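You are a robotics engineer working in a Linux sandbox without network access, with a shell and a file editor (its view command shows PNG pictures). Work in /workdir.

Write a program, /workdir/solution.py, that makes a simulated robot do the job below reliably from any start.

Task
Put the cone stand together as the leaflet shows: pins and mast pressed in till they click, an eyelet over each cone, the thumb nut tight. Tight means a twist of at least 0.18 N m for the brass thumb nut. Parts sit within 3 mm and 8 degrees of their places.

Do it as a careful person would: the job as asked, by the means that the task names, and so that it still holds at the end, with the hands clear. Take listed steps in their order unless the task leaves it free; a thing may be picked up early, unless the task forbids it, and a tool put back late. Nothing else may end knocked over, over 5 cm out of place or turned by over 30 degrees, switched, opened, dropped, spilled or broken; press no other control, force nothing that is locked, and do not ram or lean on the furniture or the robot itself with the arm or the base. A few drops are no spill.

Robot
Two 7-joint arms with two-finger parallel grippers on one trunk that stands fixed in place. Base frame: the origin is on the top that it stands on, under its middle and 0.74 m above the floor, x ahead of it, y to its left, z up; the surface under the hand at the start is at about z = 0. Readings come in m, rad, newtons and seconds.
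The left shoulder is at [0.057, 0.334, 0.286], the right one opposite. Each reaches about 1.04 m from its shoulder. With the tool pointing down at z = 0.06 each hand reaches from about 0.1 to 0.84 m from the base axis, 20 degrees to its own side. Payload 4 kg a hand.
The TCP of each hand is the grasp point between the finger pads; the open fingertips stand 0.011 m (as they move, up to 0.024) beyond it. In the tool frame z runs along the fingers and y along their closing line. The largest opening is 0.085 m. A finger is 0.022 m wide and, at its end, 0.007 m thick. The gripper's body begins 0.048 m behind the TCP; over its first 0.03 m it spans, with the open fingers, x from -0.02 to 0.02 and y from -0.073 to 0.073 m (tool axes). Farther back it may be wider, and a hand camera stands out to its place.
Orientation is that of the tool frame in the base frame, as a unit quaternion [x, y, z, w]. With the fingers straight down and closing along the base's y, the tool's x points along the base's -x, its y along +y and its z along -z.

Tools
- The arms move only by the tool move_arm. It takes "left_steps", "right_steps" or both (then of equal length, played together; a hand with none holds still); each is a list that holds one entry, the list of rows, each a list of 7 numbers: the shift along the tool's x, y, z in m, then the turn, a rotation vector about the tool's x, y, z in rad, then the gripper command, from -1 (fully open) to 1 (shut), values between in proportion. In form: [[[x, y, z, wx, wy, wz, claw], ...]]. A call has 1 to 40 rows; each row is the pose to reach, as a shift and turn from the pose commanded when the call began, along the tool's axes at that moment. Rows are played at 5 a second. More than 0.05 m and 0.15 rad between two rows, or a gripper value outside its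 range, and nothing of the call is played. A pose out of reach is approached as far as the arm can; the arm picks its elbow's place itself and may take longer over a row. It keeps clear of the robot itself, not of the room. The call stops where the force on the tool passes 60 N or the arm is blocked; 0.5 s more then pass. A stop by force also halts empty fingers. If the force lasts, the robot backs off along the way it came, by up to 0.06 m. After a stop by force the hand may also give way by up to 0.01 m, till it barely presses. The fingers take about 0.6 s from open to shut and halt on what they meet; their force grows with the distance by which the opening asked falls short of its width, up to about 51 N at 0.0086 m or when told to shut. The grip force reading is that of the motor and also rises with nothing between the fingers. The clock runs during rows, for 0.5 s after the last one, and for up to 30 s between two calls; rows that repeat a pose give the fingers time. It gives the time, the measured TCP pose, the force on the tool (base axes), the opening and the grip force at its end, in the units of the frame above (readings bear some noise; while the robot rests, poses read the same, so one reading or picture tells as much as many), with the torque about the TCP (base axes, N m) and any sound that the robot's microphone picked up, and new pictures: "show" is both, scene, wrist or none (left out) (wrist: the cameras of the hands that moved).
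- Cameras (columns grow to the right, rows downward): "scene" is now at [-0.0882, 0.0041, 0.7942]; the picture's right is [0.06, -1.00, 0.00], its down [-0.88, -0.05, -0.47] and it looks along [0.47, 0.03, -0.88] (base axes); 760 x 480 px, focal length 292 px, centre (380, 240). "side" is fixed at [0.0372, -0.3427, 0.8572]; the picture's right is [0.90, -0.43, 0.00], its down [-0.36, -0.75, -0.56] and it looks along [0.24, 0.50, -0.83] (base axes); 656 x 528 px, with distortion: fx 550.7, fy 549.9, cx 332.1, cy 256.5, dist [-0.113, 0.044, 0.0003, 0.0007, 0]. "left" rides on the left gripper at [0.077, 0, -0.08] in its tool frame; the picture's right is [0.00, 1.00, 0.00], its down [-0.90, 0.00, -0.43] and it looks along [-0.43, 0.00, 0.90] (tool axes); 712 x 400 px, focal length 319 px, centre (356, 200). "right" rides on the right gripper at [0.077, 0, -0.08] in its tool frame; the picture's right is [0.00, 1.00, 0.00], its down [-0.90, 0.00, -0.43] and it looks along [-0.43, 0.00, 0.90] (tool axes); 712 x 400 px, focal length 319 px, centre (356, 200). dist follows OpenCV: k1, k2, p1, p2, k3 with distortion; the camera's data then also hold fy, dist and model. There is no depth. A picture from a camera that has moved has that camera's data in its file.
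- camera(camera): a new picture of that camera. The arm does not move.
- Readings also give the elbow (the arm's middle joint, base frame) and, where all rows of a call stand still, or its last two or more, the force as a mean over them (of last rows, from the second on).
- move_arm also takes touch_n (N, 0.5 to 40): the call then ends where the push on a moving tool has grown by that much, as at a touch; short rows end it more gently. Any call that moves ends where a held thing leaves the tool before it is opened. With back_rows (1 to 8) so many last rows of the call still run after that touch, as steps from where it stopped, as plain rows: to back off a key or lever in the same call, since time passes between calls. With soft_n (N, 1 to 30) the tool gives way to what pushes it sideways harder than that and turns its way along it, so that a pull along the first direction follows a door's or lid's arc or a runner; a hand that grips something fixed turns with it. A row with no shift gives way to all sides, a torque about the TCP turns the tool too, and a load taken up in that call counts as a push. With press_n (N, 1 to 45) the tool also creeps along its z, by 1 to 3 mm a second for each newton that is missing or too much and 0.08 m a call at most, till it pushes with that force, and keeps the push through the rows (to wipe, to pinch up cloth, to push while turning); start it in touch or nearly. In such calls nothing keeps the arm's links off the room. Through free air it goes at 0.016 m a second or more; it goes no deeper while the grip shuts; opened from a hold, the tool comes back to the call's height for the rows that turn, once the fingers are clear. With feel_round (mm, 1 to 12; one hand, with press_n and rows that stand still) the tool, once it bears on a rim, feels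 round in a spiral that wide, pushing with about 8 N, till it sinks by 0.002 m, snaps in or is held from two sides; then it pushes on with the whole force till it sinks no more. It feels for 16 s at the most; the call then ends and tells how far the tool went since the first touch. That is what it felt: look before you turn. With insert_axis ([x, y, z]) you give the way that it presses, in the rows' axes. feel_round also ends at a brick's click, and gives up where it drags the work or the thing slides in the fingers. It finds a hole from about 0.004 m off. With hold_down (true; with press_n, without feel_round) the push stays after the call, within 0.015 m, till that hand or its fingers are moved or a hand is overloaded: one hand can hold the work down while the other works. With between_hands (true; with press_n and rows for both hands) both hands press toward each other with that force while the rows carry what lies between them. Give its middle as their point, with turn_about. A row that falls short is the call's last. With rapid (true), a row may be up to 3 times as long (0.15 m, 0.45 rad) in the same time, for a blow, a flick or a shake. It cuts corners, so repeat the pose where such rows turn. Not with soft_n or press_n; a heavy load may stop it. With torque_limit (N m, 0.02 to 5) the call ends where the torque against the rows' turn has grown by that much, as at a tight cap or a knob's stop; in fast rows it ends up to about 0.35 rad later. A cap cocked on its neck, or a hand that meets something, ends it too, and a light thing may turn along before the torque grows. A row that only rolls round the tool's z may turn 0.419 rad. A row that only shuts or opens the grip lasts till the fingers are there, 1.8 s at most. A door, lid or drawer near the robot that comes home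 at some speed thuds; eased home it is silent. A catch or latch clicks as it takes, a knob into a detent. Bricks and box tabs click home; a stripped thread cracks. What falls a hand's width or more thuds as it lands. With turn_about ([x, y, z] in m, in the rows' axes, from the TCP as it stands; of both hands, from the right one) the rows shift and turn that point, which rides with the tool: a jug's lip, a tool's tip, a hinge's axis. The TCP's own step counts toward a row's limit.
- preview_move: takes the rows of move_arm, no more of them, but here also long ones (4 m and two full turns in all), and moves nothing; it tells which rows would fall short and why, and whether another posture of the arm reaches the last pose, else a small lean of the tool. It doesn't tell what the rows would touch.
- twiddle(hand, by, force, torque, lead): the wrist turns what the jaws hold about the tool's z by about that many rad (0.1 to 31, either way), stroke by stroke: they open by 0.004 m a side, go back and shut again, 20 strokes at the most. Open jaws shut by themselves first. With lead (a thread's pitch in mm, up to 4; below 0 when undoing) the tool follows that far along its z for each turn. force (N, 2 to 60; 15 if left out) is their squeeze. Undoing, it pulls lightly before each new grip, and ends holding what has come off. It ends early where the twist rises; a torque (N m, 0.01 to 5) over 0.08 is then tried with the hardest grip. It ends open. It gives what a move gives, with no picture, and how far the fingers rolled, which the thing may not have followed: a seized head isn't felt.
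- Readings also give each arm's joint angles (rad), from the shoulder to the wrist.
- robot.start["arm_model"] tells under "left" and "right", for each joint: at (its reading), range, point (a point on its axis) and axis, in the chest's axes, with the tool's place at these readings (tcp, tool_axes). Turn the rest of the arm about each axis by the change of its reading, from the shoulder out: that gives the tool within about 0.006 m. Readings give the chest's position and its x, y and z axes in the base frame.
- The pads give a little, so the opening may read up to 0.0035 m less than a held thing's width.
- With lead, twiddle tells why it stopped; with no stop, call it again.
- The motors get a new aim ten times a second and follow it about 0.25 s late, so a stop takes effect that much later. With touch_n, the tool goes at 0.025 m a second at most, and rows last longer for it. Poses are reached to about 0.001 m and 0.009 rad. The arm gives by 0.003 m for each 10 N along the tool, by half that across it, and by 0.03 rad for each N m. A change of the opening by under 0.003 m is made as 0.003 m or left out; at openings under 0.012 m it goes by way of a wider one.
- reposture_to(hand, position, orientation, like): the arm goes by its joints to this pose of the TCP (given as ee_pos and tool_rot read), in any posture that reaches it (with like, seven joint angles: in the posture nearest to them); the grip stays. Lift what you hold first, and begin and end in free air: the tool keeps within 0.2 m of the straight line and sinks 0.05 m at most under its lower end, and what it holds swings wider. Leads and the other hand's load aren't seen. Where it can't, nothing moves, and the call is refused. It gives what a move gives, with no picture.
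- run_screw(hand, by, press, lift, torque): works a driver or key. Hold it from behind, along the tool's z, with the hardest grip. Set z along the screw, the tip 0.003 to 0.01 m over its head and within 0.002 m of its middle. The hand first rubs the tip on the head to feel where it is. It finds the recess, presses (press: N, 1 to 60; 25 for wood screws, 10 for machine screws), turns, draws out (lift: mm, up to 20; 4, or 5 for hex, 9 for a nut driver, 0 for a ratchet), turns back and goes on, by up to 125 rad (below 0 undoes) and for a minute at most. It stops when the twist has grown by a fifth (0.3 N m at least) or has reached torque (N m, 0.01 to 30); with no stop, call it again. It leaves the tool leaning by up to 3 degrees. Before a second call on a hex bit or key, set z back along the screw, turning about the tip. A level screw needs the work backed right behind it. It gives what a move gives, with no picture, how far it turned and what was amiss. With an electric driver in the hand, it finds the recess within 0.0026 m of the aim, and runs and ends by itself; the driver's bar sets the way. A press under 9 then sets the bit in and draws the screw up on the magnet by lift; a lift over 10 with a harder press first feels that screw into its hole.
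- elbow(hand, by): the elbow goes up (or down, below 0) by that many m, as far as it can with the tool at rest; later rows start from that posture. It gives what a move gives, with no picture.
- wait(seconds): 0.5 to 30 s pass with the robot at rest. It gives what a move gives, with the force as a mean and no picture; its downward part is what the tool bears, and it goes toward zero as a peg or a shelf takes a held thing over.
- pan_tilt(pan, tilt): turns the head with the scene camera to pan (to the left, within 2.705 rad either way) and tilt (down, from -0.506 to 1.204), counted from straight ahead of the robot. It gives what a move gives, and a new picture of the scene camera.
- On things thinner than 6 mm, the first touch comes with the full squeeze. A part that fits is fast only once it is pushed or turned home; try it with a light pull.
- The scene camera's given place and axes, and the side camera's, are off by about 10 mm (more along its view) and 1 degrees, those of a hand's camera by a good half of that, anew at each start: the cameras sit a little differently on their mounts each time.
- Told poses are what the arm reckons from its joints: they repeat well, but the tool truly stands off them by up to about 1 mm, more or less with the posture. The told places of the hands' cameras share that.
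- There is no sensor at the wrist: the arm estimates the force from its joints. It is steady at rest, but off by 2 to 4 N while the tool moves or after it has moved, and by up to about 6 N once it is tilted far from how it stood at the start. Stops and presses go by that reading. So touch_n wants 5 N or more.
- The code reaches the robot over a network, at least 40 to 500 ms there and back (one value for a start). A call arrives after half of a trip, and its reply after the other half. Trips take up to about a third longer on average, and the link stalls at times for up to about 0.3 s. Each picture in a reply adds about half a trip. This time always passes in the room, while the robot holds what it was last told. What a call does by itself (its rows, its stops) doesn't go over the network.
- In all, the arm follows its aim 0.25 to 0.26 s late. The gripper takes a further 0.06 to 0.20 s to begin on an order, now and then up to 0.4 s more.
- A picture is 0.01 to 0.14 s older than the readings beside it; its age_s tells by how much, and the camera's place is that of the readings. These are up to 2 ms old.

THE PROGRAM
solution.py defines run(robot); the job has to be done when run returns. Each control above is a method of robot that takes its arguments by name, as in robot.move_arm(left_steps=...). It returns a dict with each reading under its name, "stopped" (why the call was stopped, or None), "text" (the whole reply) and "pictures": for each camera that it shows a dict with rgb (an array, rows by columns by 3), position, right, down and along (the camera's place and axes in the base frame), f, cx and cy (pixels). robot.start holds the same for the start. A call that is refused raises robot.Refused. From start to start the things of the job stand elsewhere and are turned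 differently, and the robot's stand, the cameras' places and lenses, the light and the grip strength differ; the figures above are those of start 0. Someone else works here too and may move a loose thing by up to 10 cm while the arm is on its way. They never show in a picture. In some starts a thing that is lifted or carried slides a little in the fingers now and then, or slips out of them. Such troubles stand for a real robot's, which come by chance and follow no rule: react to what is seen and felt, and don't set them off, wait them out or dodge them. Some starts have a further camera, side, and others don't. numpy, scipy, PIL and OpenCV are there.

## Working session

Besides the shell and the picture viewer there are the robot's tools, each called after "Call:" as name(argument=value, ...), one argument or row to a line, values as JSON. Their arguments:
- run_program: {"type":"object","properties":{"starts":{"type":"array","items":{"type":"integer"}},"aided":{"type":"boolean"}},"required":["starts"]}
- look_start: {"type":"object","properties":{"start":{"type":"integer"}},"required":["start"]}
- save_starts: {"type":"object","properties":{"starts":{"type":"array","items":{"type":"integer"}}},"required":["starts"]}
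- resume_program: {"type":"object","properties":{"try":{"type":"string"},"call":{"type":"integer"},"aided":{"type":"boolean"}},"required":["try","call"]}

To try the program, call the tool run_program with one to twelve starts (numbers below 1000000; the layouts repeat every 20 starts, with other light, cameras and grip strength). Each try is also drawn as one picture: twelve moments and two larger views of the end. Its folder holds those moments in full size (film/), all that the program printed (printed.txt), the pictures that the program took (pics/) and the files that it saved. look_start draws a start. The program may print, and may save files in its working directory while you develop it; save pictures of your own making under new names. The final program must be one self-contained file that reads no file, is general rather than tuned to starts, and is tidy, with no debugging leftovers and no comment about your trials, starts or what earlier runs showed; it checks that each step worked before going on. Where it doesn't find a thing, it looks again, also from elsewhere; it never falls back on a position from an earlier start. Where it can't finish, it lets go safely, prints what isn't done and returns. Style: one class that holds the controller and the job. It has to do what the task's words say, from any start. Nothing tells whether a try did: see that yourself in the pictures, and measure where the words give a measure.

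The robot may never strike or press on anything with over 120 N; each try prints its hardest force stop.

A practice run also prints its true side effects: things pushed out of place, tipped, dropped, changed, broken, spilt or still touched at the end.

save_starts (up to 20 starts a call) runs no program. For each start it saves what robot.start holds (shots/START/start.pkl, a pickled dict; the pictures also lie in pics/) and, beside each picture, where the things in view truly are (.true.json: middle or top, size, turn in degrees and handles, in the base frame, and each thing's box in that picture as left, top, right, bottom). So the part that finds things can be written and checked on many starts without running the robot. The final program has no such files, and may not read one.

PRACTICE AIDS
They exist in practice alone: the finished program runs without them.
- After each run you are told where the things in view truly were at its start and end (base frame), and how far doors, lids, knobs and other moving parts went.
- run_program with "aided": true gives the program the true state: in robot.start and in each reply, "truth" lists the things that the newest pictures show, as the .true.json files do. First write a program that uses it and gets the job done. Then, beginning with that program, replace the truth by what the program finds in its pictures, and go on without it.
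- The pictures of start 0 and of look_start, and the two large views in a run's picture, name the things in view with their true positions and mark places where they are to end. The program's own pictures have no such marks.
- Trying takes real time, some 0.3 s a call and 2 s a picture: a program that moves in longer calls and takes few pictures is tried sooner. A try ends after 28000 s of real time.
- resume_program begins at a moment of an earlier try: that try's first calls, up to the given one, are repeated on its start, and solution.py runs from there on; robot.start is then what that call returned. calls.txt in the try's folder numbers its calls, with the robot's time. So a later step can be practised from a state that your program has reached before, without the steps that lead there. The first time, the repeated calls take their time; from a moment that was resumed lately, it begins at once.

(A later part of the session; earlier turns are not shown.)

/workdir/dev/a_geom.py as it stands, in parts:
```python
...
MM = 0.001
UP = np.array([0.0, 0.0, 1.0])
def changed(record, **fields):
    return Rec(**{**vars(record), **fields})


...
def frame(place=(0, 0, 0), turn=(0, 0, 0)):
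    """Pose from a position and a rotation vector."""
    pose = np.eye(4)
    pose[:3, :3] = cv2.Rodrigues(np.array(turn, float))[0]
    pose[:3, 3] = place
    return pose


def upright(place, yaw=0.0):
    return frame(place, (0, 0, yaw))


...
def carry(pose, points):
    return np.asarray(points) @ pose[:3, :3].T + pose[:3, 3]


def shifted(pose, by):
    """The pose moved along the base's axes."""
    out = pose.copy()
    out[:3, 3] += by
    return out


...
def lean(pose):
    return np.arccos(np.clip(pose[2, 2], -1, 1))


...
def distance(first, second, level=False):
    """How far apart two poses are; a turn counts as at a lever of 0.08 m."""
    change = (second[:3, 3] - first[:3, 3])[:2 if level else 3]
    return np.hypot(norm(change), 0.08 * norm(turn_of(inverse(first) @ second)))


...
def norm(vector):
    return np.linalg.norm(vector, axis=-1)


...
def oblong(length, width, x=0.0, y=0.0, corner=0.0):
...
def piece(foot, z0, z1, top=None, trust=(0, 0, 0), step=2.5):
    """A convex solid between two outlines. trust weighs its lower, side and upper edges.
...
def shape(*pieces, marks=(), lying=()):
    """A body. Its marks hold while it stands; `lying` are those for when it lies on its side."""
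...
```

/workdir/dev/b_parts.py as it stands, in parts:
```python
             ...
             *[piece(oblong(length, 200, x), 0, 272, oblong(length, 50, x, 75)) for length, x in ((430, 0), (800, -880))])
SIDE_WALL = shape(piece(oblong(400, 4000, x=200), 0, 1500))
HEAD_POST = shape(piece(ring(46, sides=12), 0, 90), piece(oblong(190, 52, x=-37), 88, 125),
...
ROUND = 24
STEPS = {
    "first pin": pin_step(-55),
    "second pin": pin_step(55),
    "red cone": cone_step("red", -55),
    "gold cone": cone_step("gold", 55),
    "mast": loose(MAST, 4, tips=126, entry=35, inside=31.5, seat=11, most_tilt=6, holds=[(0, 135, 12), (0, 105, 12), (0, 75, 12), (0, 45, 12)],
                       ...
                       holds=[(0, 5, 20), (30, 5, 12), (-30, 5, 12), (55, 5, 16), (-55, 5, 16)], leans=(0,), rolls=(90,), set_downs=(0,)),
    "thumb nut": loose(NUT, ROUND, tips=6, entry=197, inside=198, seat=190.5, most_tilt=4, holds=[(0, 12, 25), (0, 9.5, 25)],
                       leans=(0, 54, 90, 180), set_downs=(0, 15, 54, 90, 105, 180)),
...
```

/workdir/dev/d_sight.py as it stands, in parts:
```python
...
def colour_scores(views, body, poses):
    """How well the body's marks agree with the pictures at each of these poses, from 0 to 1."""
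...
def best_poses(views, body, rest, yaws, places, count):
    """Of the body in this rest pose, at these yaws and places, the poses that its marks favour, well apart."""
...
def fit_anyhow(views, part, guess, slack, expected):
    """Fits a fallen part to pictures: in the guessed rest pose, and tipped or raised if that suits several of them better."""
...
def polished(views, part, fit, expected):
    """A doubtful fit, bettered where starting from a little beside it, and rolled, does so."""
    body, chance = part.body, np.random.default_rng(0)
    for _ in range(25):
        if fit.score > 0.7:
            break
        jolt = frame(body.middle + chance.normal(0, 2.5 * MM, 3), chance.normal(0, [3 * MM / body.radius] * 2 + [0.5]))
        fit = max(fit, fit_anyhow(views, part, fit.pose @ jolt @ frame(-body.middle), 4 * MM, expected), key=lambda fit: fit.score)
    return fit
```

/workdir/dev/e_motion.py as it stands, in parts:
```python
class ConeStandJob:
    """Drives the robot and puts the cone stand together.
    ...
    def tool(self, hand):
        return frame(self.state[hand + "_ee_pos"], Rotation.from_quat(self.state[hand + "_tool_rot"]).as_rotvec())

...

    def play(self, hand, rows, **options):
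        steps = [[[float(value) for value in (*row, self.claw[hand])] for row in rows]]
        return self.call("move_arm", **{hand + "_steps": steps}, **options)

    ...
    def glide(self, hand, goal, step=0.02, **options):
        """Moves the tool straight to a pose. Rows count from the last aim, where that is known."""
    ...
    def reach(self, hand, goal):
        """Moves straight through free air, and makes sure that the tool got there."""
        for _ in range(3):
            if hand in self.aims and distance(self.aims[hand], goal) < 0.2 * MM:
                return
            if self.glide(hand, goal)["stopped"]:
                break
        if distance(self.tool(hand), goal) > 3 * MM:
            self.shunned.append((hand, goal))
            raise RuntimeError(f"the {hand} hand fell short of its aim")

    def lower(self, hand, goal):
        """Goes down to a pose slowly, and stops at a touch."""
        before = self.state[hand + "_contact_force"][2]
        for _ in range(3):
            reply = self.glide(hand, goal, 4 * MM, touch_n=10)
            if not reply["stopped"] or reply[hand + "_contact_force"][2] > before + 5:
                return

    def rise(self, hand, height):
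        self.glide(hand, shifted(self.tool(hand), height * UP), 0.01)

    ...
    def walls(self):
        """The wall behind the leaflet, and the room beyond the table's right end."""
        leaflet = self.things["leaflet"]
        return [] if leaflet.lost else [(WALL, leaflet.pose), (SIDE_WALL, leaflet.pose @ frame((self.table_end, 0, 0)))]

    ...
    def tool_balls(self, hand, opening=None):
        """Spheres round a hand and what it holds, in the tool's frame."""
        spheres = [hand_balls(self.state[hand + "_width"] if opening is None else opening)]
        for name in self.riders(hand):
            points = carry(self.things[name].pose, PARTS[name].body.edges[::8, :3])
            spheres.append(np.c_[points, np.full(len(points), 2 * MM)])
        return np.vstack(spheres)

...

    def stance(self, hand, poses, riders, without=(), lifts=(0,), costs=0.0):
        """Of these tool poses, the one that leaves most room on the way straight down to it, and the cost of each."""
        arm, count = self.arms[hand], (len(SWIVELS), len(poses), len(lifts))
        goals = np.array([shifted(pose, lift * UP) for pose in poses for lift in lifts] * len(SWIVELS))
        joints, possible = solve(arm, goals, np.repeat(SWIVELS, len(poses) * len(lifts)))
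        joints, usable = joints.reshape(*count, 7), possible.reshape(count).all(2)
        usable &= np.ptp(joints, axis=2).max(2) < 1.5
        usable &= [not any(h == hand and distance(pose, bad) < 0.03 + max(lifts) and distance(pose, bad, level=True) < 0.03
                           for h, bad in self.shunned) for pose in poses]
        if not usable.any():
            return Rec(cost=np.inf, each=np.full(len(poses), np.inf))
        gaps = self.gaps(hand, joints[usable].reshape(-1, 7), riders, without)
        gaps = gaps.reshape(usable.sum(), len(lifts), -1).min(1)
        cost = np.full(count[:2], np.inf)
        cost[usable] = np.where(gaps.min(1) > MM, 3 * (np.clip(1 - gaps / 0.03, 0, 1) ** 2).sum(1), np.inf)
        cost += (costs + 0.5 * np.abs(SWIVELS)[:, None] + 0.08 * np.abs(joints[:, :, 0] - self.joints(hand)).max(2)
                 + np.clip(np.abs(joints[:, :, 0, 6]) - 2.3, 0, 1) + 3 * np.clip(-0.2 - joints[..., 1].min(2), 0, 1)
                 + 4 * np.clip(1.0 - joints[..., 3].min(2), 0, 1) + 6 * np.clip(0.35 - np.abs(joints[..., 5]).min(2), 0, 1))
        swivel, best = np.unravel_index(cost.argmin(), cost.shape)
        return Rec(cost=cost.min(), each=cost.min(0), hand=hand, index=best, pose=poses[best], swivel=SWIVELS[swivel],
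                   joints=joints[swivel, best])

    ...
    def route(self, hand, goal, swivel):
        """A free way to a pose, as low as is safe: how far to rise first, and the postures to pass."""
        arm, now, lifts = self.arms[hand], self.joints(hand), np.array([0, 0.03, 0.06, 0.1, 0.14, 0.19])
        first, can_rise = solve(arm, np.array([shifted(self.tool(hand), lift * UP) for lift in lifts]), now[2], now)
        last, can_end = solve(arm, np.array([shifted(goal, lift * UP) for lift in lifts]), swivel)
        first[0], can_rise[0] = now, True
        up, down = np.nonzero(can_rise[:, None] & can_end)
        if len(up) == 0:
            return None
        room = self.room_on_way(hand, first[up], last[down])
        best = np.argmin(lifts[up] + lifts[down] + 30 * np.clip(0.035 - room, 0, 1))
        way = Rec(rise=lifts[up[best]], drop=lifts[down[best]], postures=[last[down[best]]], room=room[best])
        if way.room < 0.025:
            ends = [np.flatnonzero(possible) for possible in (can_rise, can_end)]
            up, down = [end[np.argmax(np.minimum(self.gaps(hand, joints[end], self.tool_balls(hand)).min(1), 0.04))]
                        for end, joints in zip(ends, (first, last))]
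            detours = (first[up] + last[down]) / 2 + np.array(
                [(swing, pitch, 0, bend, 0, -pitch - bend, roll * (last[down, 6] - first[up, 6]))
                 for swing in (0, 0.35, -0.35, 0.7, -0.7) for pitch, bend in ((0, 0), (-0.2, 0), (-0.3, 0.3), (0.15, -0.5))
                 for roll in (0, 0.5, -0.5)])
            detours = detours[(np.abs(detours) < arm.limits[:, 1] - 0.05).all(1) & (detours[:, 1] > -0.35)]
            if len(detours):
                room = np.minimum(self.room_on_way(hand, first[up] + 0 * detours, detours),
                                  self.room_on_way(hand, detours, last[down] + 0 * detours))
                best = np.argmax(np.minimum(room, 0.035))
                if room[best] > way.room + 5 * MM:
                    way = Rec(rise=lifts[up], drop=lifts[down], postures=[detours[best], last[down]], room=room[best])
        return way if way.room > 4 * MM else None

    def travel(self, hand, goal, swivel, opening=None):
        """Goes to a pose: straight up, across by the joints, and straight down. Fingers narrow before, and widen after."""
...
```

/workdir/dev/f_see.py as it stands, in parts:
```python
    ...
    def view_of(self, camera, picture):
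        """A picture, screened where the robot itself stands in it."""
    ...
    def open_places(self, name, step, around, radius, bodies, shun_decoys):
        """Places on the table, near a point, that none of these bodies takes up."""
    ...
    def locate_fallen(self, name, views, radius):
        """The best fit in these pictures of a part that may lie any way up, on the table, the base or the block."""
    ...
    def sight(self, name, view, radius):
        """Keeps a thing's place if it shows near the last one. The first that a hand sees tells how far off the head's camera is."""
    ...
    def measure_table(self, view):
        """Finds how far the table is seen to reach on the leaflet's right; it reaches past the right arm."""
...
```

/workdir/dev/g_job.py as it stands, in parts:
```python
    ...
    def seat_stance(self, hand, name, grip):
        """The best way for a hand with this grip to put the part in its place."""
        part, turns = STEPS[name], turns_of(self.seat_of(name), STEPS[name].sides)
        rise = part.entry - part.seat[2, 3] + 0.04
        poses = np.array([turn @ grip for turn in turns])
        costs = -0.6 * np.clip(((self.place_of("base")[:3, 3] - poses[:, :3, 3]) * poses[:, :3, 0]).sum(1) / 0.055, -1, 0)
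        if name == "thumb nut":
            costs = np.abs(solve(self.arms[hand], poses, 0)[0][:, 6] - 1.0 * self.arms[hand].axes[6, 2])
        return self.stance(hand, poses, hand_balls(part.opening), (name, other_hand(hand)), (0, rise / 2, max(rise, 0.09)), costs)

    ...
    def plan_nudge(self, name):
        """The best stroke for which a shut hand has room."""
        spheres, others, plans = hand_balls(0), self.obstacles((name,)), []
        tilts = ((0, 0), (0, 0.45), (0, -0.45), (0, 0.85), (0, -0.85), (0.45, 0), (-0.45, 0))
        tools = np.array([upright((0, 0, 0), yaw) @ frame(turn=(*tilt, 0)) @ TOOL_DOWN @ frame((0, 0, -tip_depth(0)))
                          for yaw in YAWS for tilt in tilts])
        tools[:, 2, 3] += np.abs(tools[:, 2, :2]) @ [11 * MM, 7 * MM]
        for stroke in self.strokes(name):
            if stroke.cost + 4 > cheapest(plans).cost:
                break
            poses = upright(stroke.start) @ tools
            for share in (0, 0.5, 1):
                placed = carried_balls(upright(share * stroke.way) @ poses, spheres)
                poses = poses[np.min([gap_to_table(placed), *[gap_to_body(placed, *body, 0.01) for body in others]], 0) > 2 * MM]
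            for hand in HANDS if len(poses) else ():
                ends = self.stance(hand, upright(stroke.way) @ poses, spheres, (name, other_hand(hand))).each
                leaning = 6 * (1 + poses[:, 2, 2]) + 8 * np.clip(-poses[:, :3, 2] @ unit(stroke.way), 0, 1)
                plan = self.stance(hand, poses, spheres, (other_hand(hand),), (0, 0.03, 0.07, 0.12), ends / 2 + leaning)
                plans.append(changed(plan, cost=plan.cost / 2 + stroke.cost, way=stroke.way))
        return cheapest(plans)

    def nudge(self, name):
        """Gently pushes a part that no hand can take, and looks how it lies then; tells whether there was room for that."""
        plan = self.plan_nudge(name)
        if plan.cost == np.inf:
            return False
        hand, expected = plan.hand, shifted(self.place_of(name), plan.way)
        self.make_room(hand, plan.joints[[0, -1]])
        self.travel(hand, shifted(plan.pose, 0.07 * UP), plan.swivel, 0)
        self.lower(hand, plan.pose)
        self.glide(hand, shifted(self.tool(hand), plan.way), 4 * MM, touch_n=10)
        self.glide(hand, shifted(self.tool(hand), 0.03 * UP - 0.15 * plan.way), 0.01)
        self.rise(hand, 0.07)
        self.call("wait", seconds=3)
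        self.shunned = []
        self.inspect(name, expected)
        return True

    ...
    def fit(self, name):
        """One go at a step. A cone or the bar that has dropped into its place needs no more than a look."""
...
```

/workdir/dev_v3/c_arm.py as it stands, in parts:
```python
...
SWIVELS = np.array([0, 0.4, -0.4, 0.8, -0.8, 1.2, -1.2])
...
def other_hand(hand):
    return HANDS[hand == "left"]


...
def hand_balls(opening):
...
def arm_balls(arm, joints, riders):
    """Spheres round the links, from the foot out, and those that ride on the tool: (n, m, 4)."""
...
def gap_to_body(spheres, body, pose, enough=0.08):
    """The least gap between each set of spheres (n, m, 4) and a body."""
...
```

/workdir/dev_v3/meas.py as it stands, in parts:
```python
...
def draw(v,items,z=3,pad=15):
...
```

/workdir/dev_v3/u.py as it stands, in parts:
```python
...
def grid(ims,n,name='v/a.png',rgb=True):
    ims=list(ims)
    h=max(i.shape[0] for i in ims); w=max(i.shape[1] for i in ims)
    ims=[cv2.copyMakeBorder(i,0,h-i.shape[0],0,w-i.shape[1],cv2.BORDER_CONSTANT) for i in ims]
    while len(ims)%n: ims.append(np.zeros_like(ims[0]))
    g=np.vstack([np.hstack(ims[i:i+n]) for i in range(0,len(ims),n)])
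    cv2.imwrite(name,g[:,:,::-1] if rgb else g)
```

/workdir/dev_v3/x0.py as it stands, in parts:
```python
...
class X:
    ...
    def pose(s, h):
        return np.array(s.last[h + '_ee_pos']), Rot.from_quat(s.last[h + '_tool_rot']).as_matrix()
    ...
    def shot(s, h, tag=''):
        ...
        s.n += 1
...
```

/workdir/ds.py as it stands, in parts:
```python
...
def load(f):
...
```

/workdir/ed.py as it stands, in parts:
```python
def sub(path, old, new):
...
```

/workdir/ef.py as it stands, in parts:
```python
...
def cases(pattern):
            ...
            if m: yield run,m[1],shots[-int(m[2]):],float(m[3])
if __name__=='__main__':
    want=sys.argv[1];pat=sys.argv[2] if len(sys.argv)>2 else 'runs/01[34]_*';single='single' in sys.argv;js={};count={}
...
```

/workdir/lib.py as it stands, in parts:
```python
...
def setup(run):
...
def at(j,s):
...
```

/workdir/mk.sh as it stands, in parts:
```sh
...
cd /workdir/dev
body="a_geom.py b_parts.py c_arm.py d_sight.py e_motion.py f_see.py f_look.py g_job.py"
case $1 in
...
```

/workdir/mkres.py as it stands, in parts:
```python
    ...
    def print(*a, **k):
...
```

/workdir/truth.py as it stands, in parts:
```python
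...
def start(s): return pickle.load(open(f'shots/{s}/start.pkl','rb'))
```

```bash
cd /workdir && cat > q6.py <<'EOF'
exec(open('ef.py').read().split("if __name__")[0])
run='runs/021_start56';j=setup(run);name='thumb nut';part=STEPS[name];ims=[]
for r,nm,ns,old in cases(run):
    if nm!=name or len(ns)<3 or old>.6: continue
    ss=[shot(run,n) for n in ns];vs=[at(j,s) for s in ss];f=j.locate_fallen(name,vs,.1)
    c=carry(f.pose,part.body.middle)
    flip=f.pose@frame(part.body.middle,(0,np.pi,0))@frame(-part.body.middle)
    g=fit_anyhow(vs,part,flip,4*MM,c)
    print(ns,'best',round(f.score,2),np.degrees(lean(f.pose)).round(),'flipped',round(g.score,2),round(g.support,2),round(g.colour,2),np.degrees(lean(g.pose)).round(),c*1e3)
    rest=part.rests[-1];places=j.open_places(name,4*MM,c,.1,j.walls(),False)
    print('   guesses',[(carry(p,part.body.middle)-c).round(3).tolist() for p in best_poses(vs,part.body,rest,[0],places,7)], colour_scores(vs,part.body,np.array([f.pose,g.pose])))
    ims+=[draw(changed(v,pose=v.pose@g.mount),s['pic']['rgb'],[(part.body,g.pose)],4,20) for v,s in zip(vs,ss)]
grid(ims,6)
EOF
python3 q6.py
```

```text
[139, 140, 141] best 0.54 0.0 flipped 0.85 0.83 0.9 180.0 [220.91 102.76   8.75]
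   guesses [[-0.003, 0.003, 0.0], [0.001, -0.005, 0.0], [0.009, 0.003, 0.0], [-0.011, -0.005, 0.0], [-0.003, -0.013, 0.0], [0.005, 0.011, 0.0], [-0.011, 0.011, 0.0]] [0.96 0.9 ]
[149, 150, 151] best 0.45 55.0 flipped 0.39 0.44 0.68 125.0 [316.79  80.79 202.17]
   guesses [[0.021, 0.053, -0.193], [0.013, 0.049, -0.193], [0.025, 0.061, -0.193], [0.025, 0.045, -0.193], [0.009, 0.057, -0.193], [0.017, 0.065, -0.193], [0.029, 0.069, -0.193]] [0.58 0.69]
[157, 158, 159] best 0.48 0.0 flipped 0.79 0.76 0.95 180.0 [ 278.55 -135.52    8.75]
   guesses [[0.003, 0.002, 0.0], [-0.005, -0.002, 0.0], [0.007, -0.006, 0.0], [-0.001, 0.01, 0.0], [-0.009, 0.006, 0.0], [-0.001, -0.01, 0.0], [0.011, 0.006, 0.0]] [1.   0.95]
[191, 192, 193] best 0.48 0.0 flipped 0.8 0.76 1.0 180.0 [ 333.8  -331.8     8.75]
   guesses [[-0.004, 0.002, 0.0], [0.004, -0.002, 0.0], [0.0, -0.01, 0.0], [0.008, 0.006, 0.0], [-0.008, -0.006, 0.0], [0.0, 0.01, 0.0], [-0.012, 0.006, 0.0]] [1. 1.]
```

View /workdir/v/a.png

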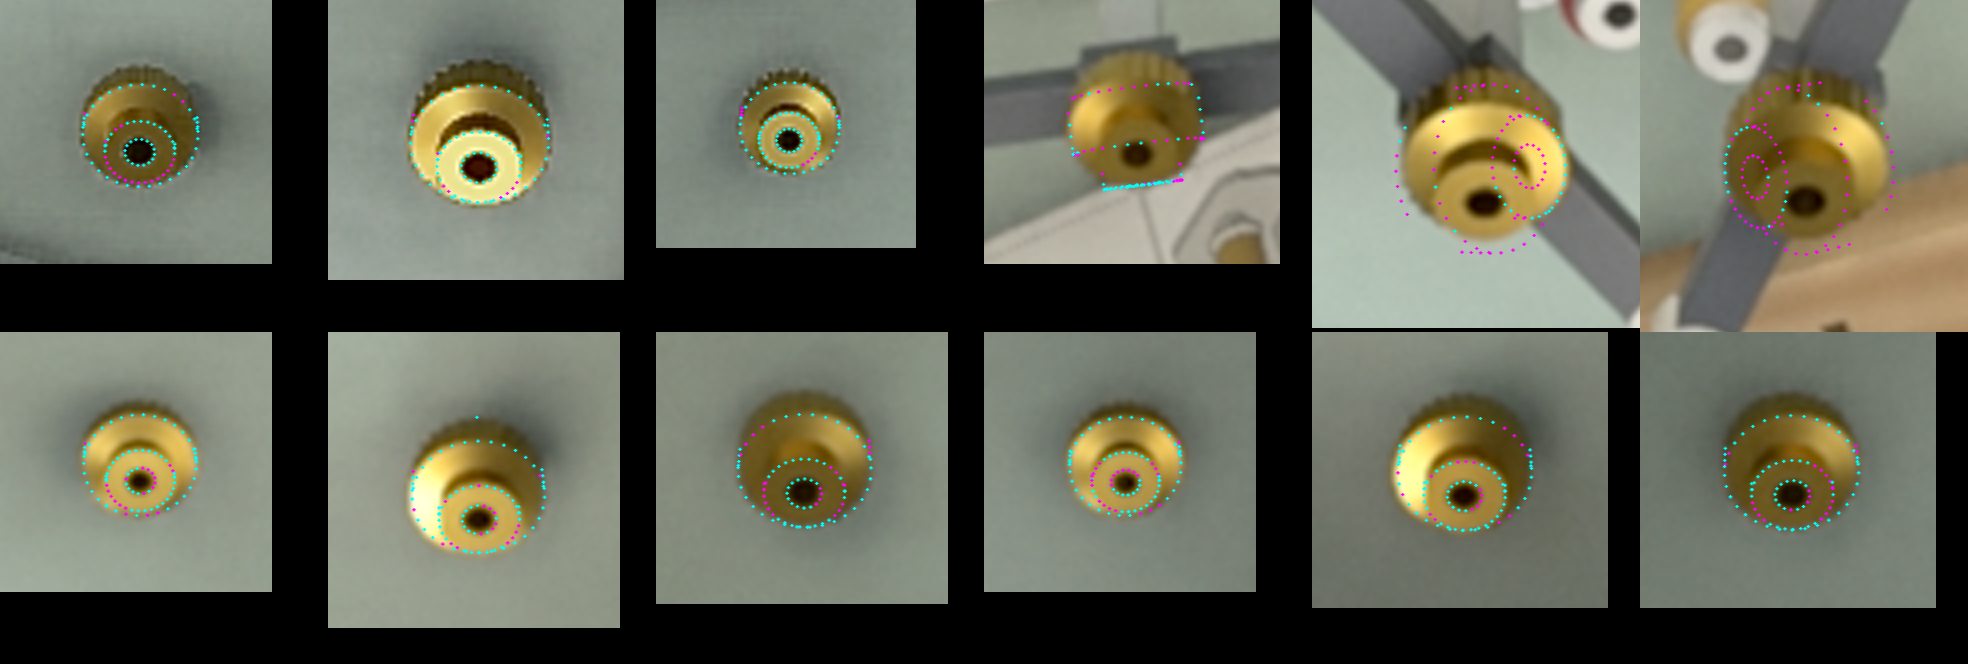

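```bash
cd /workdir && cat > /tmp/e4.py <<'EOF'
import sys; sys.path.insert(0,'/workdir')
from ed import sub
sub('d_sight.py','''    """A doubtful fit, bettered where starting from a little beside it, and rolled, does so."""
    body, chance = part.body, np.random.default_rng(0)
    for _ in range(25):
        if fit.score > 0.7:
            break
        jolt = frame(body.middle + chance.normal(0, 2.5 * MM, 3), chance.normal(0, [3 * MM / body.radius] * 2 + [0.5]))
''','''    """The fit, bettered where starting end over end does so or, for a doubtful one, from a little beside it."""
    body, chance = part.body, np.random.default_rng(0)
    for count in range(26):
        if count and fit.score > 0.7:
            break
        jolt = frame(body.middle + chance.normal(0, 2.5 * MM, 3), chance.normal(0, [3 * MM / body.radius] * 2 + [0.5]))
        if count % 5 == 0:
            jolt = frame(body.middle, (0, np.pi, 0))
''')
sub('b_parts.py','''SIDE_WALL = shape(piece(oblong(400, 4000, x=200), 0, 1500))''','''# From the table's right end: the wall there, and the window sill that juts out of it.
SIDE_WALL = shape(piece(oblong(400, 4000, x=200), 0, 1500), piece(oblong(120, 4000), 80, 132))''')
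sub('b_parts.py','NUT, ROUND, tips=6,','NUT, ROUND, tips=4.5,')
sub('e_motion.py','''            if self.glide(hand, goal)["stopped"]:
                break
        if distance(self.tool(hand), goal) > 3 * MM:
''','''            if self.glide(hand, goal)["stopped"] or self.bears(hand):
                break
        if distance(self.tool(hand), goal) > 3 * MM or self.bears(hand):
''')
sub('e_motion.py','''    def play(self, hand, rows, **options):''','''    def bears(self, hand):
        """Whether the hand pushes on something, by more than the reading can be off."""
        return norm(self.state[hand + "_contact_force"]) > 15

    def play(self, hand, rows, **options):''')
sub('e_motion.py','''    def stance(self, hand, poses, riders, without=(), lifts=(0,), costs=0.0):
        """Of these tool poses, the one that leaves most room on the way straight down to it, and the cost of each."""
        arm, count = self.arms[hand], (len(SWIVELS), len(poses), len(lifts))
        goals = np.array([shifted(pose, lift * UP) for pose in poses for lift in lifts] * len(SWIVELS))
''','''    def stance(self, hand, poses, riders, without=(), lifts=(0,), costs=0.0, along_tool=False):
        """Of these tool poses, the one that leaves most room on the way down to it, and the cost of each."""
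        arm, count = self.arms[hand], (len(SWIVELS), len(poses), len(lifts))
        goals = np.array([shifted(pose, lift * (-pose[:3, 2] if along_tool else UP)) for pose in poses for lift in lifts] * len(SWIVELS))
''')
sub('e_motion.py','''        first[0], can_rise[0] = now, True
        up, down = np.nonzero(can_rise[:, None] & can_end)
        if len(up) == 0:
            return None
''','''        first[0], can_rise[0] = now, True
        gaps = [self.gaps(hand, joints, self.tool_balls(hand)).min(1) for joints in (first, last)]
        for possible, gap in zip((can_rise, can_end), gaps):
            possible &= np.minimum.accumulate(gap) > min(gap[0], 0) - 2 * MM
        up, down = np.nonzero(can_rise[:, None] & can_end)
        if len(up) == 0:
            return None
''')
sub('e_motion.py','''            ends = [np.flatnonzero(possible) for possible in (can_rise, can_end)]
            up, down = [end[np.argmax(np.minimum(self.gaps(hand, joints[end], self.tool_balls(hand)).min(1), 0.04))]
                        for end, joints in zip(ends, (first, last))]
''','''            up, down = [np.argmax(np.where(possible, np.minimum(gap, 0.04), -1)) for possible, gap in zip((can_rise, can_end), gaps)]
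''')
sub('g_job.py','''                ends = self.stance(hand, upright(stroke.way) @ poses, spheres, (name, other_hand(hand))).each
''','''                lifts, other = (0, 0.04, 0.08, 0.13), other_hand(hand)
                ends = self.stance(hand, upright(stroke.way) @ poses, spheres, (name, other), lifts, along_tool=True).each
''')
sub('g_job.py','''self.stance(hand, poses, spheres, (other_hand(hand),), (0, 0.03, 0.07, 0.12), ends / 2 + leaning)''','''self.stance(hand, poses, spheres, (other,), lifts, ends / 2 + leaning, along_tool=True)''')
sub('g_job.py','''        self.travel(hand, shifted(plan.pose, 0.07 * UP), plan.swivel, 0)
        self.lower(hand, plan.pose)
        self.glide(hand, shifted(self.tool(hand), plan.way), 4 * MM, touch_n=10)
        self.glide(hand, shifted(self.tool(hand), 0.03 * UP - 0.15 * plan.way), 0.01)
        self.rise(hand, 0.07)
''','''        self.travel(hand, plan.pose @ frame((0, 0, -0.13)), plan.swivel, 0)
        self.lower(hand, plan.pose)
        self.glide(hand, shifted(self.tool(hand), plan.way), 4 * MM, touch_n=10)
        self.glide(hand, shifted(self.tool(hand), -0.15 * plan.way), 4 * MM)
        self.glide(hand, self.tool(hand) @ frame((0, 0, -0.13)), 0.01)
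''')
EOF
python3 /tmp/e4.py; ./mk.sh dev; python3 ef.py nut 'runs/021_start56' | cut -c1-140; cat > q7.py <<'EOF'
exec(open('lib.py').read())
for d in sorted(glob.glob('shots/*/start.pkl'),key=lambda p:int(p.split('/')[1]))[:40]:
    st=pickle.load(open(d,'rb'));j=ConeStandJob(Rec(start=st));v=j.view_of('scene',st['pictures']['scene'])
    j.sight('leaflet',v,.7)
    if j.things['leaflet'].lost: print(d,'no leaflet');continue
    j.measure_table(v)
    sp=arm_balls(j.arms['right'],j.joints('right')[None],hand_balls(.085))
    w=j.walls()[1]
    print(d.split('/')[1],f'{j.table_end:.2f}',(gap_to_body(sp[:,:6],*w,.3)*1e3).round(),(gap_to_body(sp,*w,.3)*1e3).round(),end=' | ')
EOF
python3 q7.py
```

```text
1877 ../solution.py
021_start56 thumb nut [121, 122, 123] left old 0.95 new 0.95 sup 0.91 col 1.00 lean 0 roll 0 true 0 err [-0.3  0.  -0.2] 2.1s
021_start56 thumb nut [127, 128, 129] left old 0.92 new 0.92 sup 0.91 col 0.89 lean 0 roll 0 true 0 err [-0.2  0.2 -0.2] 2.2s
021_start56 thumb nut [133, 134, 135] left old 0.91 new 0.91 sup 0.89 col 0.94 lean 0 roll 0 true 0 err [-0.5 -0.3 -0.2] 2.2s
021_start56 thumb nut [139, 140, 141] left old 0.54 new 0.85 sup 0.83 col 0.90 lean 180 roll 0 true 180 err [-0.2 -0.1 -0.2] 3.1s
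021_start56 thumb nut [149, 150, 151] right old 0.45 new 0.58 sup 0.79 col 0.35 lean 180 roll 0 true 180 err [ 0.1  0.4 -0.5] 2.8s
021_start56 thumb nut [157, 158, 159] right old 0.48 new 0.78 sup 0.76 col 0.95 lean 180 roll 0 3.2s
0 0.60 [88.] [88.] | 1 0.65 [47.] [47.] | 2 0.56 [73.] [73.] | 3 0.60 [165.] [165.] | 4 0.64 [9.] [9.] | 5 0.62 [300.] [288.] | 6 0.56 [249.] [147.] | 7 0.63 [8.] [8.] | 8 0.56 [9.] [9.] | 9 0.66 [141.] [141.] | 10 0.59 [109.] [109.] | 11 0.63 [21.] [21.] | 12 0.62 [185.] [185.] | 13 0.52 [140.] [140.] | 14 0.56 [219.] [175.] | 15 0.68 [26.] [26.] | 16 0.63 [77.] [77.] | 17 0.59 [40.] [40.] | 18 0.58 [52.] [52.] | 19 0.59 [92.] [92.] | 
```

```bash
cd /workdir && ls && cat mk.sh && wc -l dev/*.py && cat dev/head.py dev/tail.py
```

```text
__pycache__
a1.py
a2.py
a3.py
a4.py
b1.py
b2.py
b3.py
b4.py
b5.py
b6.py
c1.py
c2.py
c3.py
dev
dev_v1
dev_v2
dev_v3
ds.py
ed.py
ef.py
ev.py
fake.py
lastlook.py
lay.py
lg.sh
lib.py
lst.py
m1.py
m2.py
m3.py
m4.py
mk.sh
mkres.py
n1.py
ov.sh
pics
q1.py
q2.py
q3.py
q4.py
q5.py
q6.py
q7.py
runs
shots
solution.py
start0
t1.py
t10.py
t11.py
t12.py
t13.py
t14.py
t15.py
t2.py
t3.py
t4.py
t5.py
t6.py
t7.py
t8.py
t9.py
t_arm.py
top.py
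tr.py
truth.py
v
#!/bin/bash
# usage: mk.sh dev | drop 'python list of parts' | final
cd /workdir/dev
body="a_geom.py b_parts.py c_arm.py d_sight.py e_motion.py f_see.py f_look.py g_job.py"
case $1 in
dev) cat $body tail_dev.py > ../solution.py;;
drop) cat $body tail_dev.py > ../solution.py; sed "s/DROP_LIST/${2:-STEPS}/" tail_drop.py >> ../solution.py;;
final) cat head.py $body tail.py > ../solution.py;;
esac
python3 -m py_compile ../solution.py && wc -l ../solution.py
   195 dev/a_geom.py
   113 dev/b_edge.py
   110 dev/b_parts.py
   175 dev/c_arm.py
   257 dev/d_sight.py
   280 dev/e_motion.py
   141 dev/f_look.py
   181 dev/f_see.py
   433 dev/g_job.py
     7 dev/head.py
    71 dev/meas.py
    60 dev/stub.py
     4 dev/tail.py
   105 dev/tail_dev.py
    43 dev/tail_drop.py
    13 dev/u.py
    48 dev/x0.py
   113 dev/x_assembly.py
    62 dev/x_drop.py
  2411 total
"""Puts the cone stand together: two pins, two cones, the mast, the guide bar and the thumb nut.

Things are found by their colours and measured by fitting the edges of small solid models to the
pictures. Each hand's camera is first calibrated on the base. A part is measured again in the
fingers over its place, let in by feel, and looked at once it is let go. One that has slipped out
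is sought, stood up in stages and fitted again.
"""


def run(robot):
    ConeStandJob(robot).run()
```

```bash
cd /workdir && cat dev/a_geom.py dev/b_parts.py
```

```text
from contextlib import suppress
from itertools import chain, product
from types import SimpleNamespace as Rec

import cv2
import numpy as np
from scipy.optimize import least_squares
from scipy.spatial.transform import Rotation

MM = 0.001
UP = np.array([0.0, 0.0, 1.0])


def changed(record, **fields):
    return Rec(**{**vars(record), **fields})


def cheapest(plans):
    return min(plans, key=lambda plan: plan.cost, default=Rec(cost=np.inf))


# ---------------------------------------------------------------- poses (4 x 4 matrices)

def frame(place=(0, 0, 0), turn=(0, 0, 0)):
    """Pose from a position and a rotation vector."""
    pose = np.eye(4)
    pose[:3, :3] = cv2.Rodrigues(np.array(turn, float))[0]
    pose[:3, 3] = place
    return pose


def upright(place, yaw=0.0):
    return frame(place, (0, 0, yaw))


def inverse(pose):
    out = np.eye(4)
    out[:3, :3] = pose[:3, :3].T
    out[:3, 3] = -pose[:3, 3] @ pose[:3, :3]
    return out


def carry(pose, points):
    return np.asarray(points) @ pose[:3, :3].T + pose[:3, 3]


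def shifted(pose, by):
    """The pose moved along the base's axes."""
    out = pose.copy()
    out[:3, 3] += by
    return out


def turn_of(matrix):
    return Rotation.from_matrix(matrix[:3, :3]).as_rotvec()


def heading(pose):
    return np.arctan2(pose[1, 0] - pose[0, 1], pose[0, 0] + pose[1, 1])


def lean(pose):
    return np.arccos(np.clip(pose[2, 2], -1, 1))


def levelled(pose):
    """The pose turned about its z till its y is level."""
    return pose @ upright((0, 0, 0), np.arctan2(-pose[2, 1], -pose[2, 0]))


def distance(first, second, level=False):
    """How far apart two poses are; a turn counts as at a lever of 0.08 m."""
    change = (second[:3, 3] - first[:3, 3])[:2 if level else 3]
    return np.hypot(norm(change), 0.08 * norm(turn_of(inverse(first) @ second)))


def wrap(angle, period=2 * np.pi):
    return (angle + period / 2) % period - period / 2


def unit(vector):
    return vector / np.maximum(np.linalg.norm(vector, axis=-1, keepdims=True), 1e-12)


def norm(vector):
    return np.linalg.norm(vector, axis=-1)


# ---------------------------------------------------------------- shapes (drawn in mm)

def ring(radius, x=0.0, sides=32):
    angle = np.arange(sides) * 2 * np.pi / sides
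    return np.c_[x + radius * np.cos(angle), radius * np.sin(angle)]


def oblong(length, width, x=0.0, y=0.0, corner=0.0):
    signs = np.array([(1, 1), (-1, 1), (-1, -1), (1, -1)])
    points = signs * [length / 2 - corner, width / 2 - corner] + [x, y]
    if not corner:
        return points
    angle = (np.arange(4)[:, None] + np.linspace(0, 1, 7)) * np.pi / 2
    return (points[:, None] + corner * np.stack([np.cos(angle), np.sin(angle)], -1)).reshape(-1, 2)


def piece(foot, z0, z1, top=None, trust=(0, 0, 0), step=2.5):
    """A convex solid between two outlines. trust weighs its lower, side and upper edges.

    An edge sample is: point, direction, the normals of its two faces, weight, is a crease.
    """
    low = np.c_[foot, np.full(len(foot), z0)] * MM
    high = np.c_[foot if top is None else top, np.full(len(foot), z1)] * MM
    walls = unit(np.cross(np.roll(low, -1, 0) - low, high - low))
    flanks = unit(walls * [1, 1, 0])[np.abs(walls[:, 2]) > 0.4]
    normals, corners = np.vstack([walls, flanks, UP, -UP]), np.vstack([low, high])
    planes = np.c_[normals, (corners @ normals.T).max(0)]
    samples = []
    for i, wall in enumerate(walls):
        j = (i + 1) % len(walls)
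        for a, b, other, weight, crease in ((low[i], low[j], -UP, trust[0], True),
                                            (low[i], high[i], walls[i - 1], trust[1], len(walls) == 4),
                                            (high[i], high[j], UP, trust[2], True)):
            count = max(1, round(norm(b - a) / (step * MM))) if weight else 0
            for t in (np.arange(count) + 0.5) / max(count, 1):
                samples.append(np.r_[a + t * (b - a), unit(b - a), wall, other, weight, crease])
    return Rec(planes=planes, corners=corners, edges=np.reshape(samples, (-1, 14)))


def mouth(outline, z):
    """The rim of a hole, which opens downward if it is at the foot: edges without a solid."""
    edges = piece(outline, z - 1, z, trust=(0, 0, 1), step=1.5).edges
    edges[:, 6:9] = edges[:, 9:12] = UP if z else -UP
    return Rec(planes=None, corners=None, edges=edges)


def border(length, width, x=0.0):
    """Points round an oblong, more of them on its longer sides."""
    corners = oblong(length, width, x)
    return np.vstack([np.linspace(a, b, max(1, round(16 * norm(b - a) / (2 * length + 2 * width))), endpoint=False)
                      for a, b in zip(corners, np.roll(corners, -1, 0))])


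def mark(colour, outline, *heights, shown=True):
    """Points at which a picture shows that colour or, round about a thing, does not."""
    return Rec(colour=colour, shown=shown, points=np.vstack([np.c_[outline, np.full(len(outline), z)] for z in heights]) * MM)


def abreast(*offsets):
    return np.array([(0, side * offset) for offset in offsets for side in ((1, -1) if offset else (1,))])


def shape(*pieces, marks=(), lying=()):
    """A body. Its marks hold while it stands; `lying` are those for when it lies on its side."""
    solids = [p for p in pieces if p.planes is not None]
    corners = np.vstack([p.corners for p in solids])
    middle = (corners.min(0) + corners.max(0)) / 2
    edges = np.vstack([p.edges for p in pieces])
    return Rec(edges=edges, main_edges=edges, solids=solids, corners=corners,
               middle=middle, radius=norm(corners - middle).max(), marks=list(marks), lying=list(lying))


def moved(body, pose):
    turn, edges = pose[:3, :3].T, body.edges
    edges = np.c_[carry(pose, edges[:, :3]), (edges[:, 3:12].reshape(-1, 3) @ turn).reshape(-1, 9), edges[:, 12:]]
    solids = [Rec(planes=np.c_[solid.planes[:, :3] @ turn, solid.planes[:, 3] + solid.planes[:, :3] @ turn @ pose[:3, 3]],
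                  corners=carry(pose, solid.corners), edges=edges[:0]) for solid in body.solids]
    return shape(Rec(planes=None, edges=edges), *solids,
                 marks=[Rec(colour=m.colour, shown=m.shown, points=carry(pose, m.points)) for m in body.marks])


def joined(carrier, riders):
    """One body of a carrier and the bodies that ride on it; its main edges stay the carrier's."""
    bodies = [carrier, *riders]
    return changed(carrier, edges=np.vstack([body.edges for body in bodies]),
                   solids=[solid for body in bodies for solid in body.solids])


def resting(body, degrees, axis=(0, 1, 0)):
    """The body's pose on the table, tipped so far about an axis, with its middle over the origin."""
    pose = frame(turn=np.radians(degrees) * np.array(axis))
    return shifted(pose, -np.r_[carry(pose, body.middle)[:2], carry(pose, body.corners)[:, 2].min()])


def hidden(points, eye, body, margin=-0.3 * MM):
    """Which points the body hides from the eye; all in the body's frame."""
    out = np.zeros(len(points), bool)
    for solid in body.solids:
        normals, offsets = solid.planes[:, :3], solid.planes[:, 3] + margin
        gap = offsets - normals @ eye
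        slope = (points - eye) @ normals.T
        slope[np.abs(slope) < 1e-12] = 1e-12
        cross = gap / slope
        enter = np.where(slope < 0, cross, 0).max(1)
        leave = np.where(slope > 0, cross, 1).min(1)
        out |= enter < leave
    return out


# ---------------------------------------------------------------- the parts, each with its foot at z = 0

def cone(colour):
    return shape(piece(ring(21.1), 0, 0.4, trust=(0, 0, 1)), piece(ring(20.5), 0.4, 9.6, ring(18)),
                 piece(ring(18.9), 9.6, 57.8, ring(14.55), trust=(1, 1, 0.5)), piece(ring(14.55), 57.8, 61, ring(10.8)),
                 piece(ring(10.8), 61, 66, ring(9.6), trust=(1, 0, 1)), mouth(ring(4.55), 66), mouth(ring(4.55), 0),
                 marks=[mark(colour, ring(12.5, sides=8), 18, 36), mark("pale", ring(7, sides=6), 65),
                        mark(colour, ring(36, sides=12), 0, shown=False)],
                 lying=[mark(colour, abreast(0, 11), 22, 31, 40, 49), mark("pale", abreast(0, 15), 1),
                        mark(colour, abreast(28), 10, 30, 50, 70, shown=False)])


BASE = shape(piece(oblong(170, 110, corner=20), 0, 10, trust=(0.3, 0, 1), step=4),
             piece(oblong(24, 24), 10, 35, trust=(0.2, 0.2, 0.5)), mouth(oblong(12.4, 12.4), 35),
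             *[piece(ring(11, x), 10, 22, trust=(0.2, 0.2, 0.2)) for x in (-55, 55)],
             *[mouth(ring(4.1, x, 20), 22) for x in (-55, 55)],
             marks=[mark("white", border(146, 92), 8), mark("white", border(192, 132), 5, shown=False)])
BLOCK = shape(piece(oblong(160, 60), 0, 32, trust=(0.5, 0.5, 1), step=3),
              marks=[mark("wood", border(148, 48), 6, 29), mark("wood", border(204, 104), 16, shown=False)])
PIN = shape(piece(ring(4, sides=16), 0, 11, trust=(1, 1, 0), step=1.5), piece(ring(19, sides=48), 11, 14, trust=(1, 0, 0.5)),
            piece(ring(3.95, sides=16), 14, 68, trust=(0, 1, 0)),
            piece(ring(3.95, sides=16), 68, 71, ring(1.7, sides=16), trust=(0, 0.5, 0.5)),
            marks=[mark("dark", ring(13, sides=8), 12), mark("dark", ring(0, sides=1), 25, 38, 51, 64),
                   mark("dark", ring(26, sides=12), 12, shown=False)],
            lying=[mark("dark", abreast(0), 4, 13, 22, 31, 40, 49, 58, 66), mark("dark", abreast(9, 15), 12.5),
                   mark("dark", abreast(12), 30, 42, 54, 66, shown=False)])
MAST = shape(piece(oblong(11.9, 11.9), 0, 170.6, trust=(4, 0.4, 4)),
             piece(oblong(7.2, 7.2), 170.6, 178.8, trust=(0, 1, 2), step=1.5),
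             piece(ring(3.1, sides=16), 178.8, 185.2, trust=(0, 1, 0), step=1.5),
             piece(ring(3.1, sides=16), 185.2, 186.2, ring(2, sides=16), trust=(0, 0, 1)),
             marks=[mark("steel", ring(3, sides=4), 130, 150, 171, 179, 186), mark("steel", ring(22, sides=12), 180, shown=False)],
             lying=[mark("steel", abreast(0), *range(5, 170, 16)), mark("steel", abreast(16), *range(5, 170, 32), shown=False),
                    mark("steel", abreast(0, 16), -10, 194, shown=False)])
BAR = shape(piece(oblong(102, 12), 1, 7.8, trust=(0.5, 0, 1)), piece(oblong(19.8, 19.8), 0, 9, trust=(0.5, 0.5, 1)),
            mouth(oblong(8.4, 8.4), 9), *[piece(ring(8.1, x), 0, 9, trust=(0.2, 0.2, 1)) for x in (-55, 55)],
            *[mouth(ring(2.8, x, 16), 8.3) for x in (-55, 55)],
            marks=[mark("dark", border(80, 3), 5), mark("pale", np.vstack([ring(5, x, 4) for x in (-55, 55)]), 8),
                   mark("dark", border(140, 34), 4, shown=False)],
            lying=[mark("dark", border(80, 3), 4.5), mark("pale", np.vstack([ring(3, x, 4) for x in (-57, 57)]), 4.5),
                   mark("dark", border(150, 1), -12, 21, shown=False)])
NUT = shape(piece(ring(7.4), 0, 4, trust=(1, 0.5, 0)), piece(ring(7.4), 4, 7.2, ring(12.5)),
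            piece(ring(12.5), 7.2, 16, trust=(0.3, 0.5, 0)), piece(ring(12.5), 16, 17.5, ring(11.65), trust=(0, 0, 1)),
            *[mouth(ring(3.2, sides=16), z) for z in (0, 17.5)],
            marks=[mark("brass", ring(8, sides=8), 14), mark("brass", ring(20, sides=12), 10, shown=False)],
            lying=[mark("brass", abreast(0, 4), 3, 9, 14), mark("brass", abreast(9), 12),
                   mark("brass", abreast(20), 0, 12, 24, shown=False)])
LEAFLET = shape(piece(oblong(420, 193), 0, 265, oblong(420, 1, y=56.5), trust=(0.5, 1, 1), step=10),
                marks=[mark("paper", np.linspace((-195, -88), (195, -88), 10), 14),
                       mark("paper", [(-198, 0), (198, 0), (-198, -20), (198, -20)], 130),
                       mark("table", np.linspace((-200, -112), (200, -112), 10), 0),
                       mark("table", [(x, y) for x in (-232, 232) for y in (-90, -60)], 0)])
# In the leaflet's frame: the wall behind it, the leaflet with some room round it, and where other leaflets stand.
WALL = shape(piece(oblong(4000, 200, y=185), 0, 1500),
             *[piece(oblong(length, 200, x), 0, 272, oblong(length, 50, x, 75)) for length, x in ((430, 0), (800, -880))])
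# From the table's right end: the wall there, and the window sill that juts out of it.
SIDE_WALL = shape(piece(oblong(400, 4000, x=200), 0, 1500), piece(oblong(120, 4000), 80, 132))
HEAD_POST = shape(piece(ring(46, sides=12), 0, 90), piece(oblong(190, 52, x=-37), 88, 125),
                  piece(oblong(34, 28, x=-3), 125, 600, oblong(34, 28, x=-113)),
                  piece(oblong(34, 28, x=-113), 600, 760, oblong(34, 28, x=-150)), piece(oblong(140, 180, x=-120), 740, 880))


def loose(body, sides, tips, entry, inside, seat, most_tilt, holds, leans, set_downs, rolls=(), along=0, clicks=False):
    """A part to fit, in mm and degrees.

    sides: how many turns about its axis look alike. tips: the fingertips' height on it in the grip for
    fitting, which may be tilted by most_tilt. entry, inside, seat: the height of its foot where it meets
    its counterpart, where it stays by itself and where it ends. holds: where else it can be pinched
    (x, z, width), the best first.
    leans, rolls: how it may be tipped about its y or its x after a fall. set_downs: how it may be tipped
    when it is put on the table, the best first. along: its place on the base's long axis.
    """
    width = holds[0][2]
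    return Rec(body=body, sides=sides, tips=tips * MM, width=width * MM, opening=(1.3 * width + 18) * MM,
               entry=entry * MM, inside=inside * MM, top=body.corners[:, 2].max(),
               seat=upright((along * MM, 0, seat * MM)), most_tilt=np.radians(most_tilt),
               rests=[resting(body, degrees) for degrees in leans] + [resting(body, degrees, (1, 0, 0)) for degrees in rolls],
               holds=np.array(holds) * MM, set_downs=set_downs, clicks=clicks)


def pin_step(along):
    return loose(PIN, ROUND, tips=16, entry=23, inside=19.5, seat=12, most_tilt=32, holds=[(0, 36, 8), (0, 48, 8), (0, 60, 8)],
                 leans=(0, 34, 90, 105.5, 120), set_downs=(34, 105.5), along=along, clicks=True)


def cone_step(colour, along):
    return loose(cone(colour), ROUND, tips=20, entry=83, inside=29, seat=26, most_tilt=32, holds=[(0, 34, 34), (0, 46, 32), (0, 23, 36)],
                 leans=(0, 85, 97, 110, 180), set_downs=(0, 15, 97), along=along)


ROUND = 24
STEPS = {
    "first pin": pin_step(-55),
    "second pin": pin_step(55),
    "red cone": cone_step("red", -55),
    "gold cone": cone_step("gold", 55),
    "mast": loose(MAST, 4, tips=126, entry=35, inside=31.5, seat=11, most_tilt=6, holds=[(0, 135, 12), (0, 105, 12), (0, 75, 12), (0, 45, 12)],
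                  leans=(0, 70, 82, 90, 98, 110), set_downs=(0, 90), clicks=True),
    "guide bar": loose(BAR, 2, tips=1.5, entry=197, inside=184, seat=181.5, most_tilt=32,
                       holds=[(0, 5, 20), (30, 5, 12), (-30, 5, 12), (55, 5, 16), (-55, 5, 16)], leans=(0,), rolls=(90,), set_downs=(0,)),
    "thumb nut": loose(NUT, ROUND, tips=4.5, entry=197, inside=198, seat=190.5, most_tilt=4, holds=[(0, 12, 25), (0, 9.5, 25)],
                       leans=(0, 54, 90, 180), set_downs=(0, 15, 54, 90, 105, 180)),
}
PARTS = {"base": Rec(body=BASE, sides=2), "block": Rec(body=BLOCK, sides=1), "leaflet": Rec(body=LEAFLET, sides=1), **STEPS}
IN_BLOCK = {"first pin": upright((-55 * MM, 0, 21 * MM)), "second pin": upright((0, 0, 21 * MM)),
            "mast": upright((55 * MM, 0, 8 * MM))}
SOUGHT = ("base", "leaflet", "block", "red cone", "gold cone", "guide bar", "thumb nut")
# The heights in mm at which a fallen part may come to rest on a carrier, or in its holes.
FLOORS = {"base": (10, 22, 35), "block": (32, 21, 8)}
```

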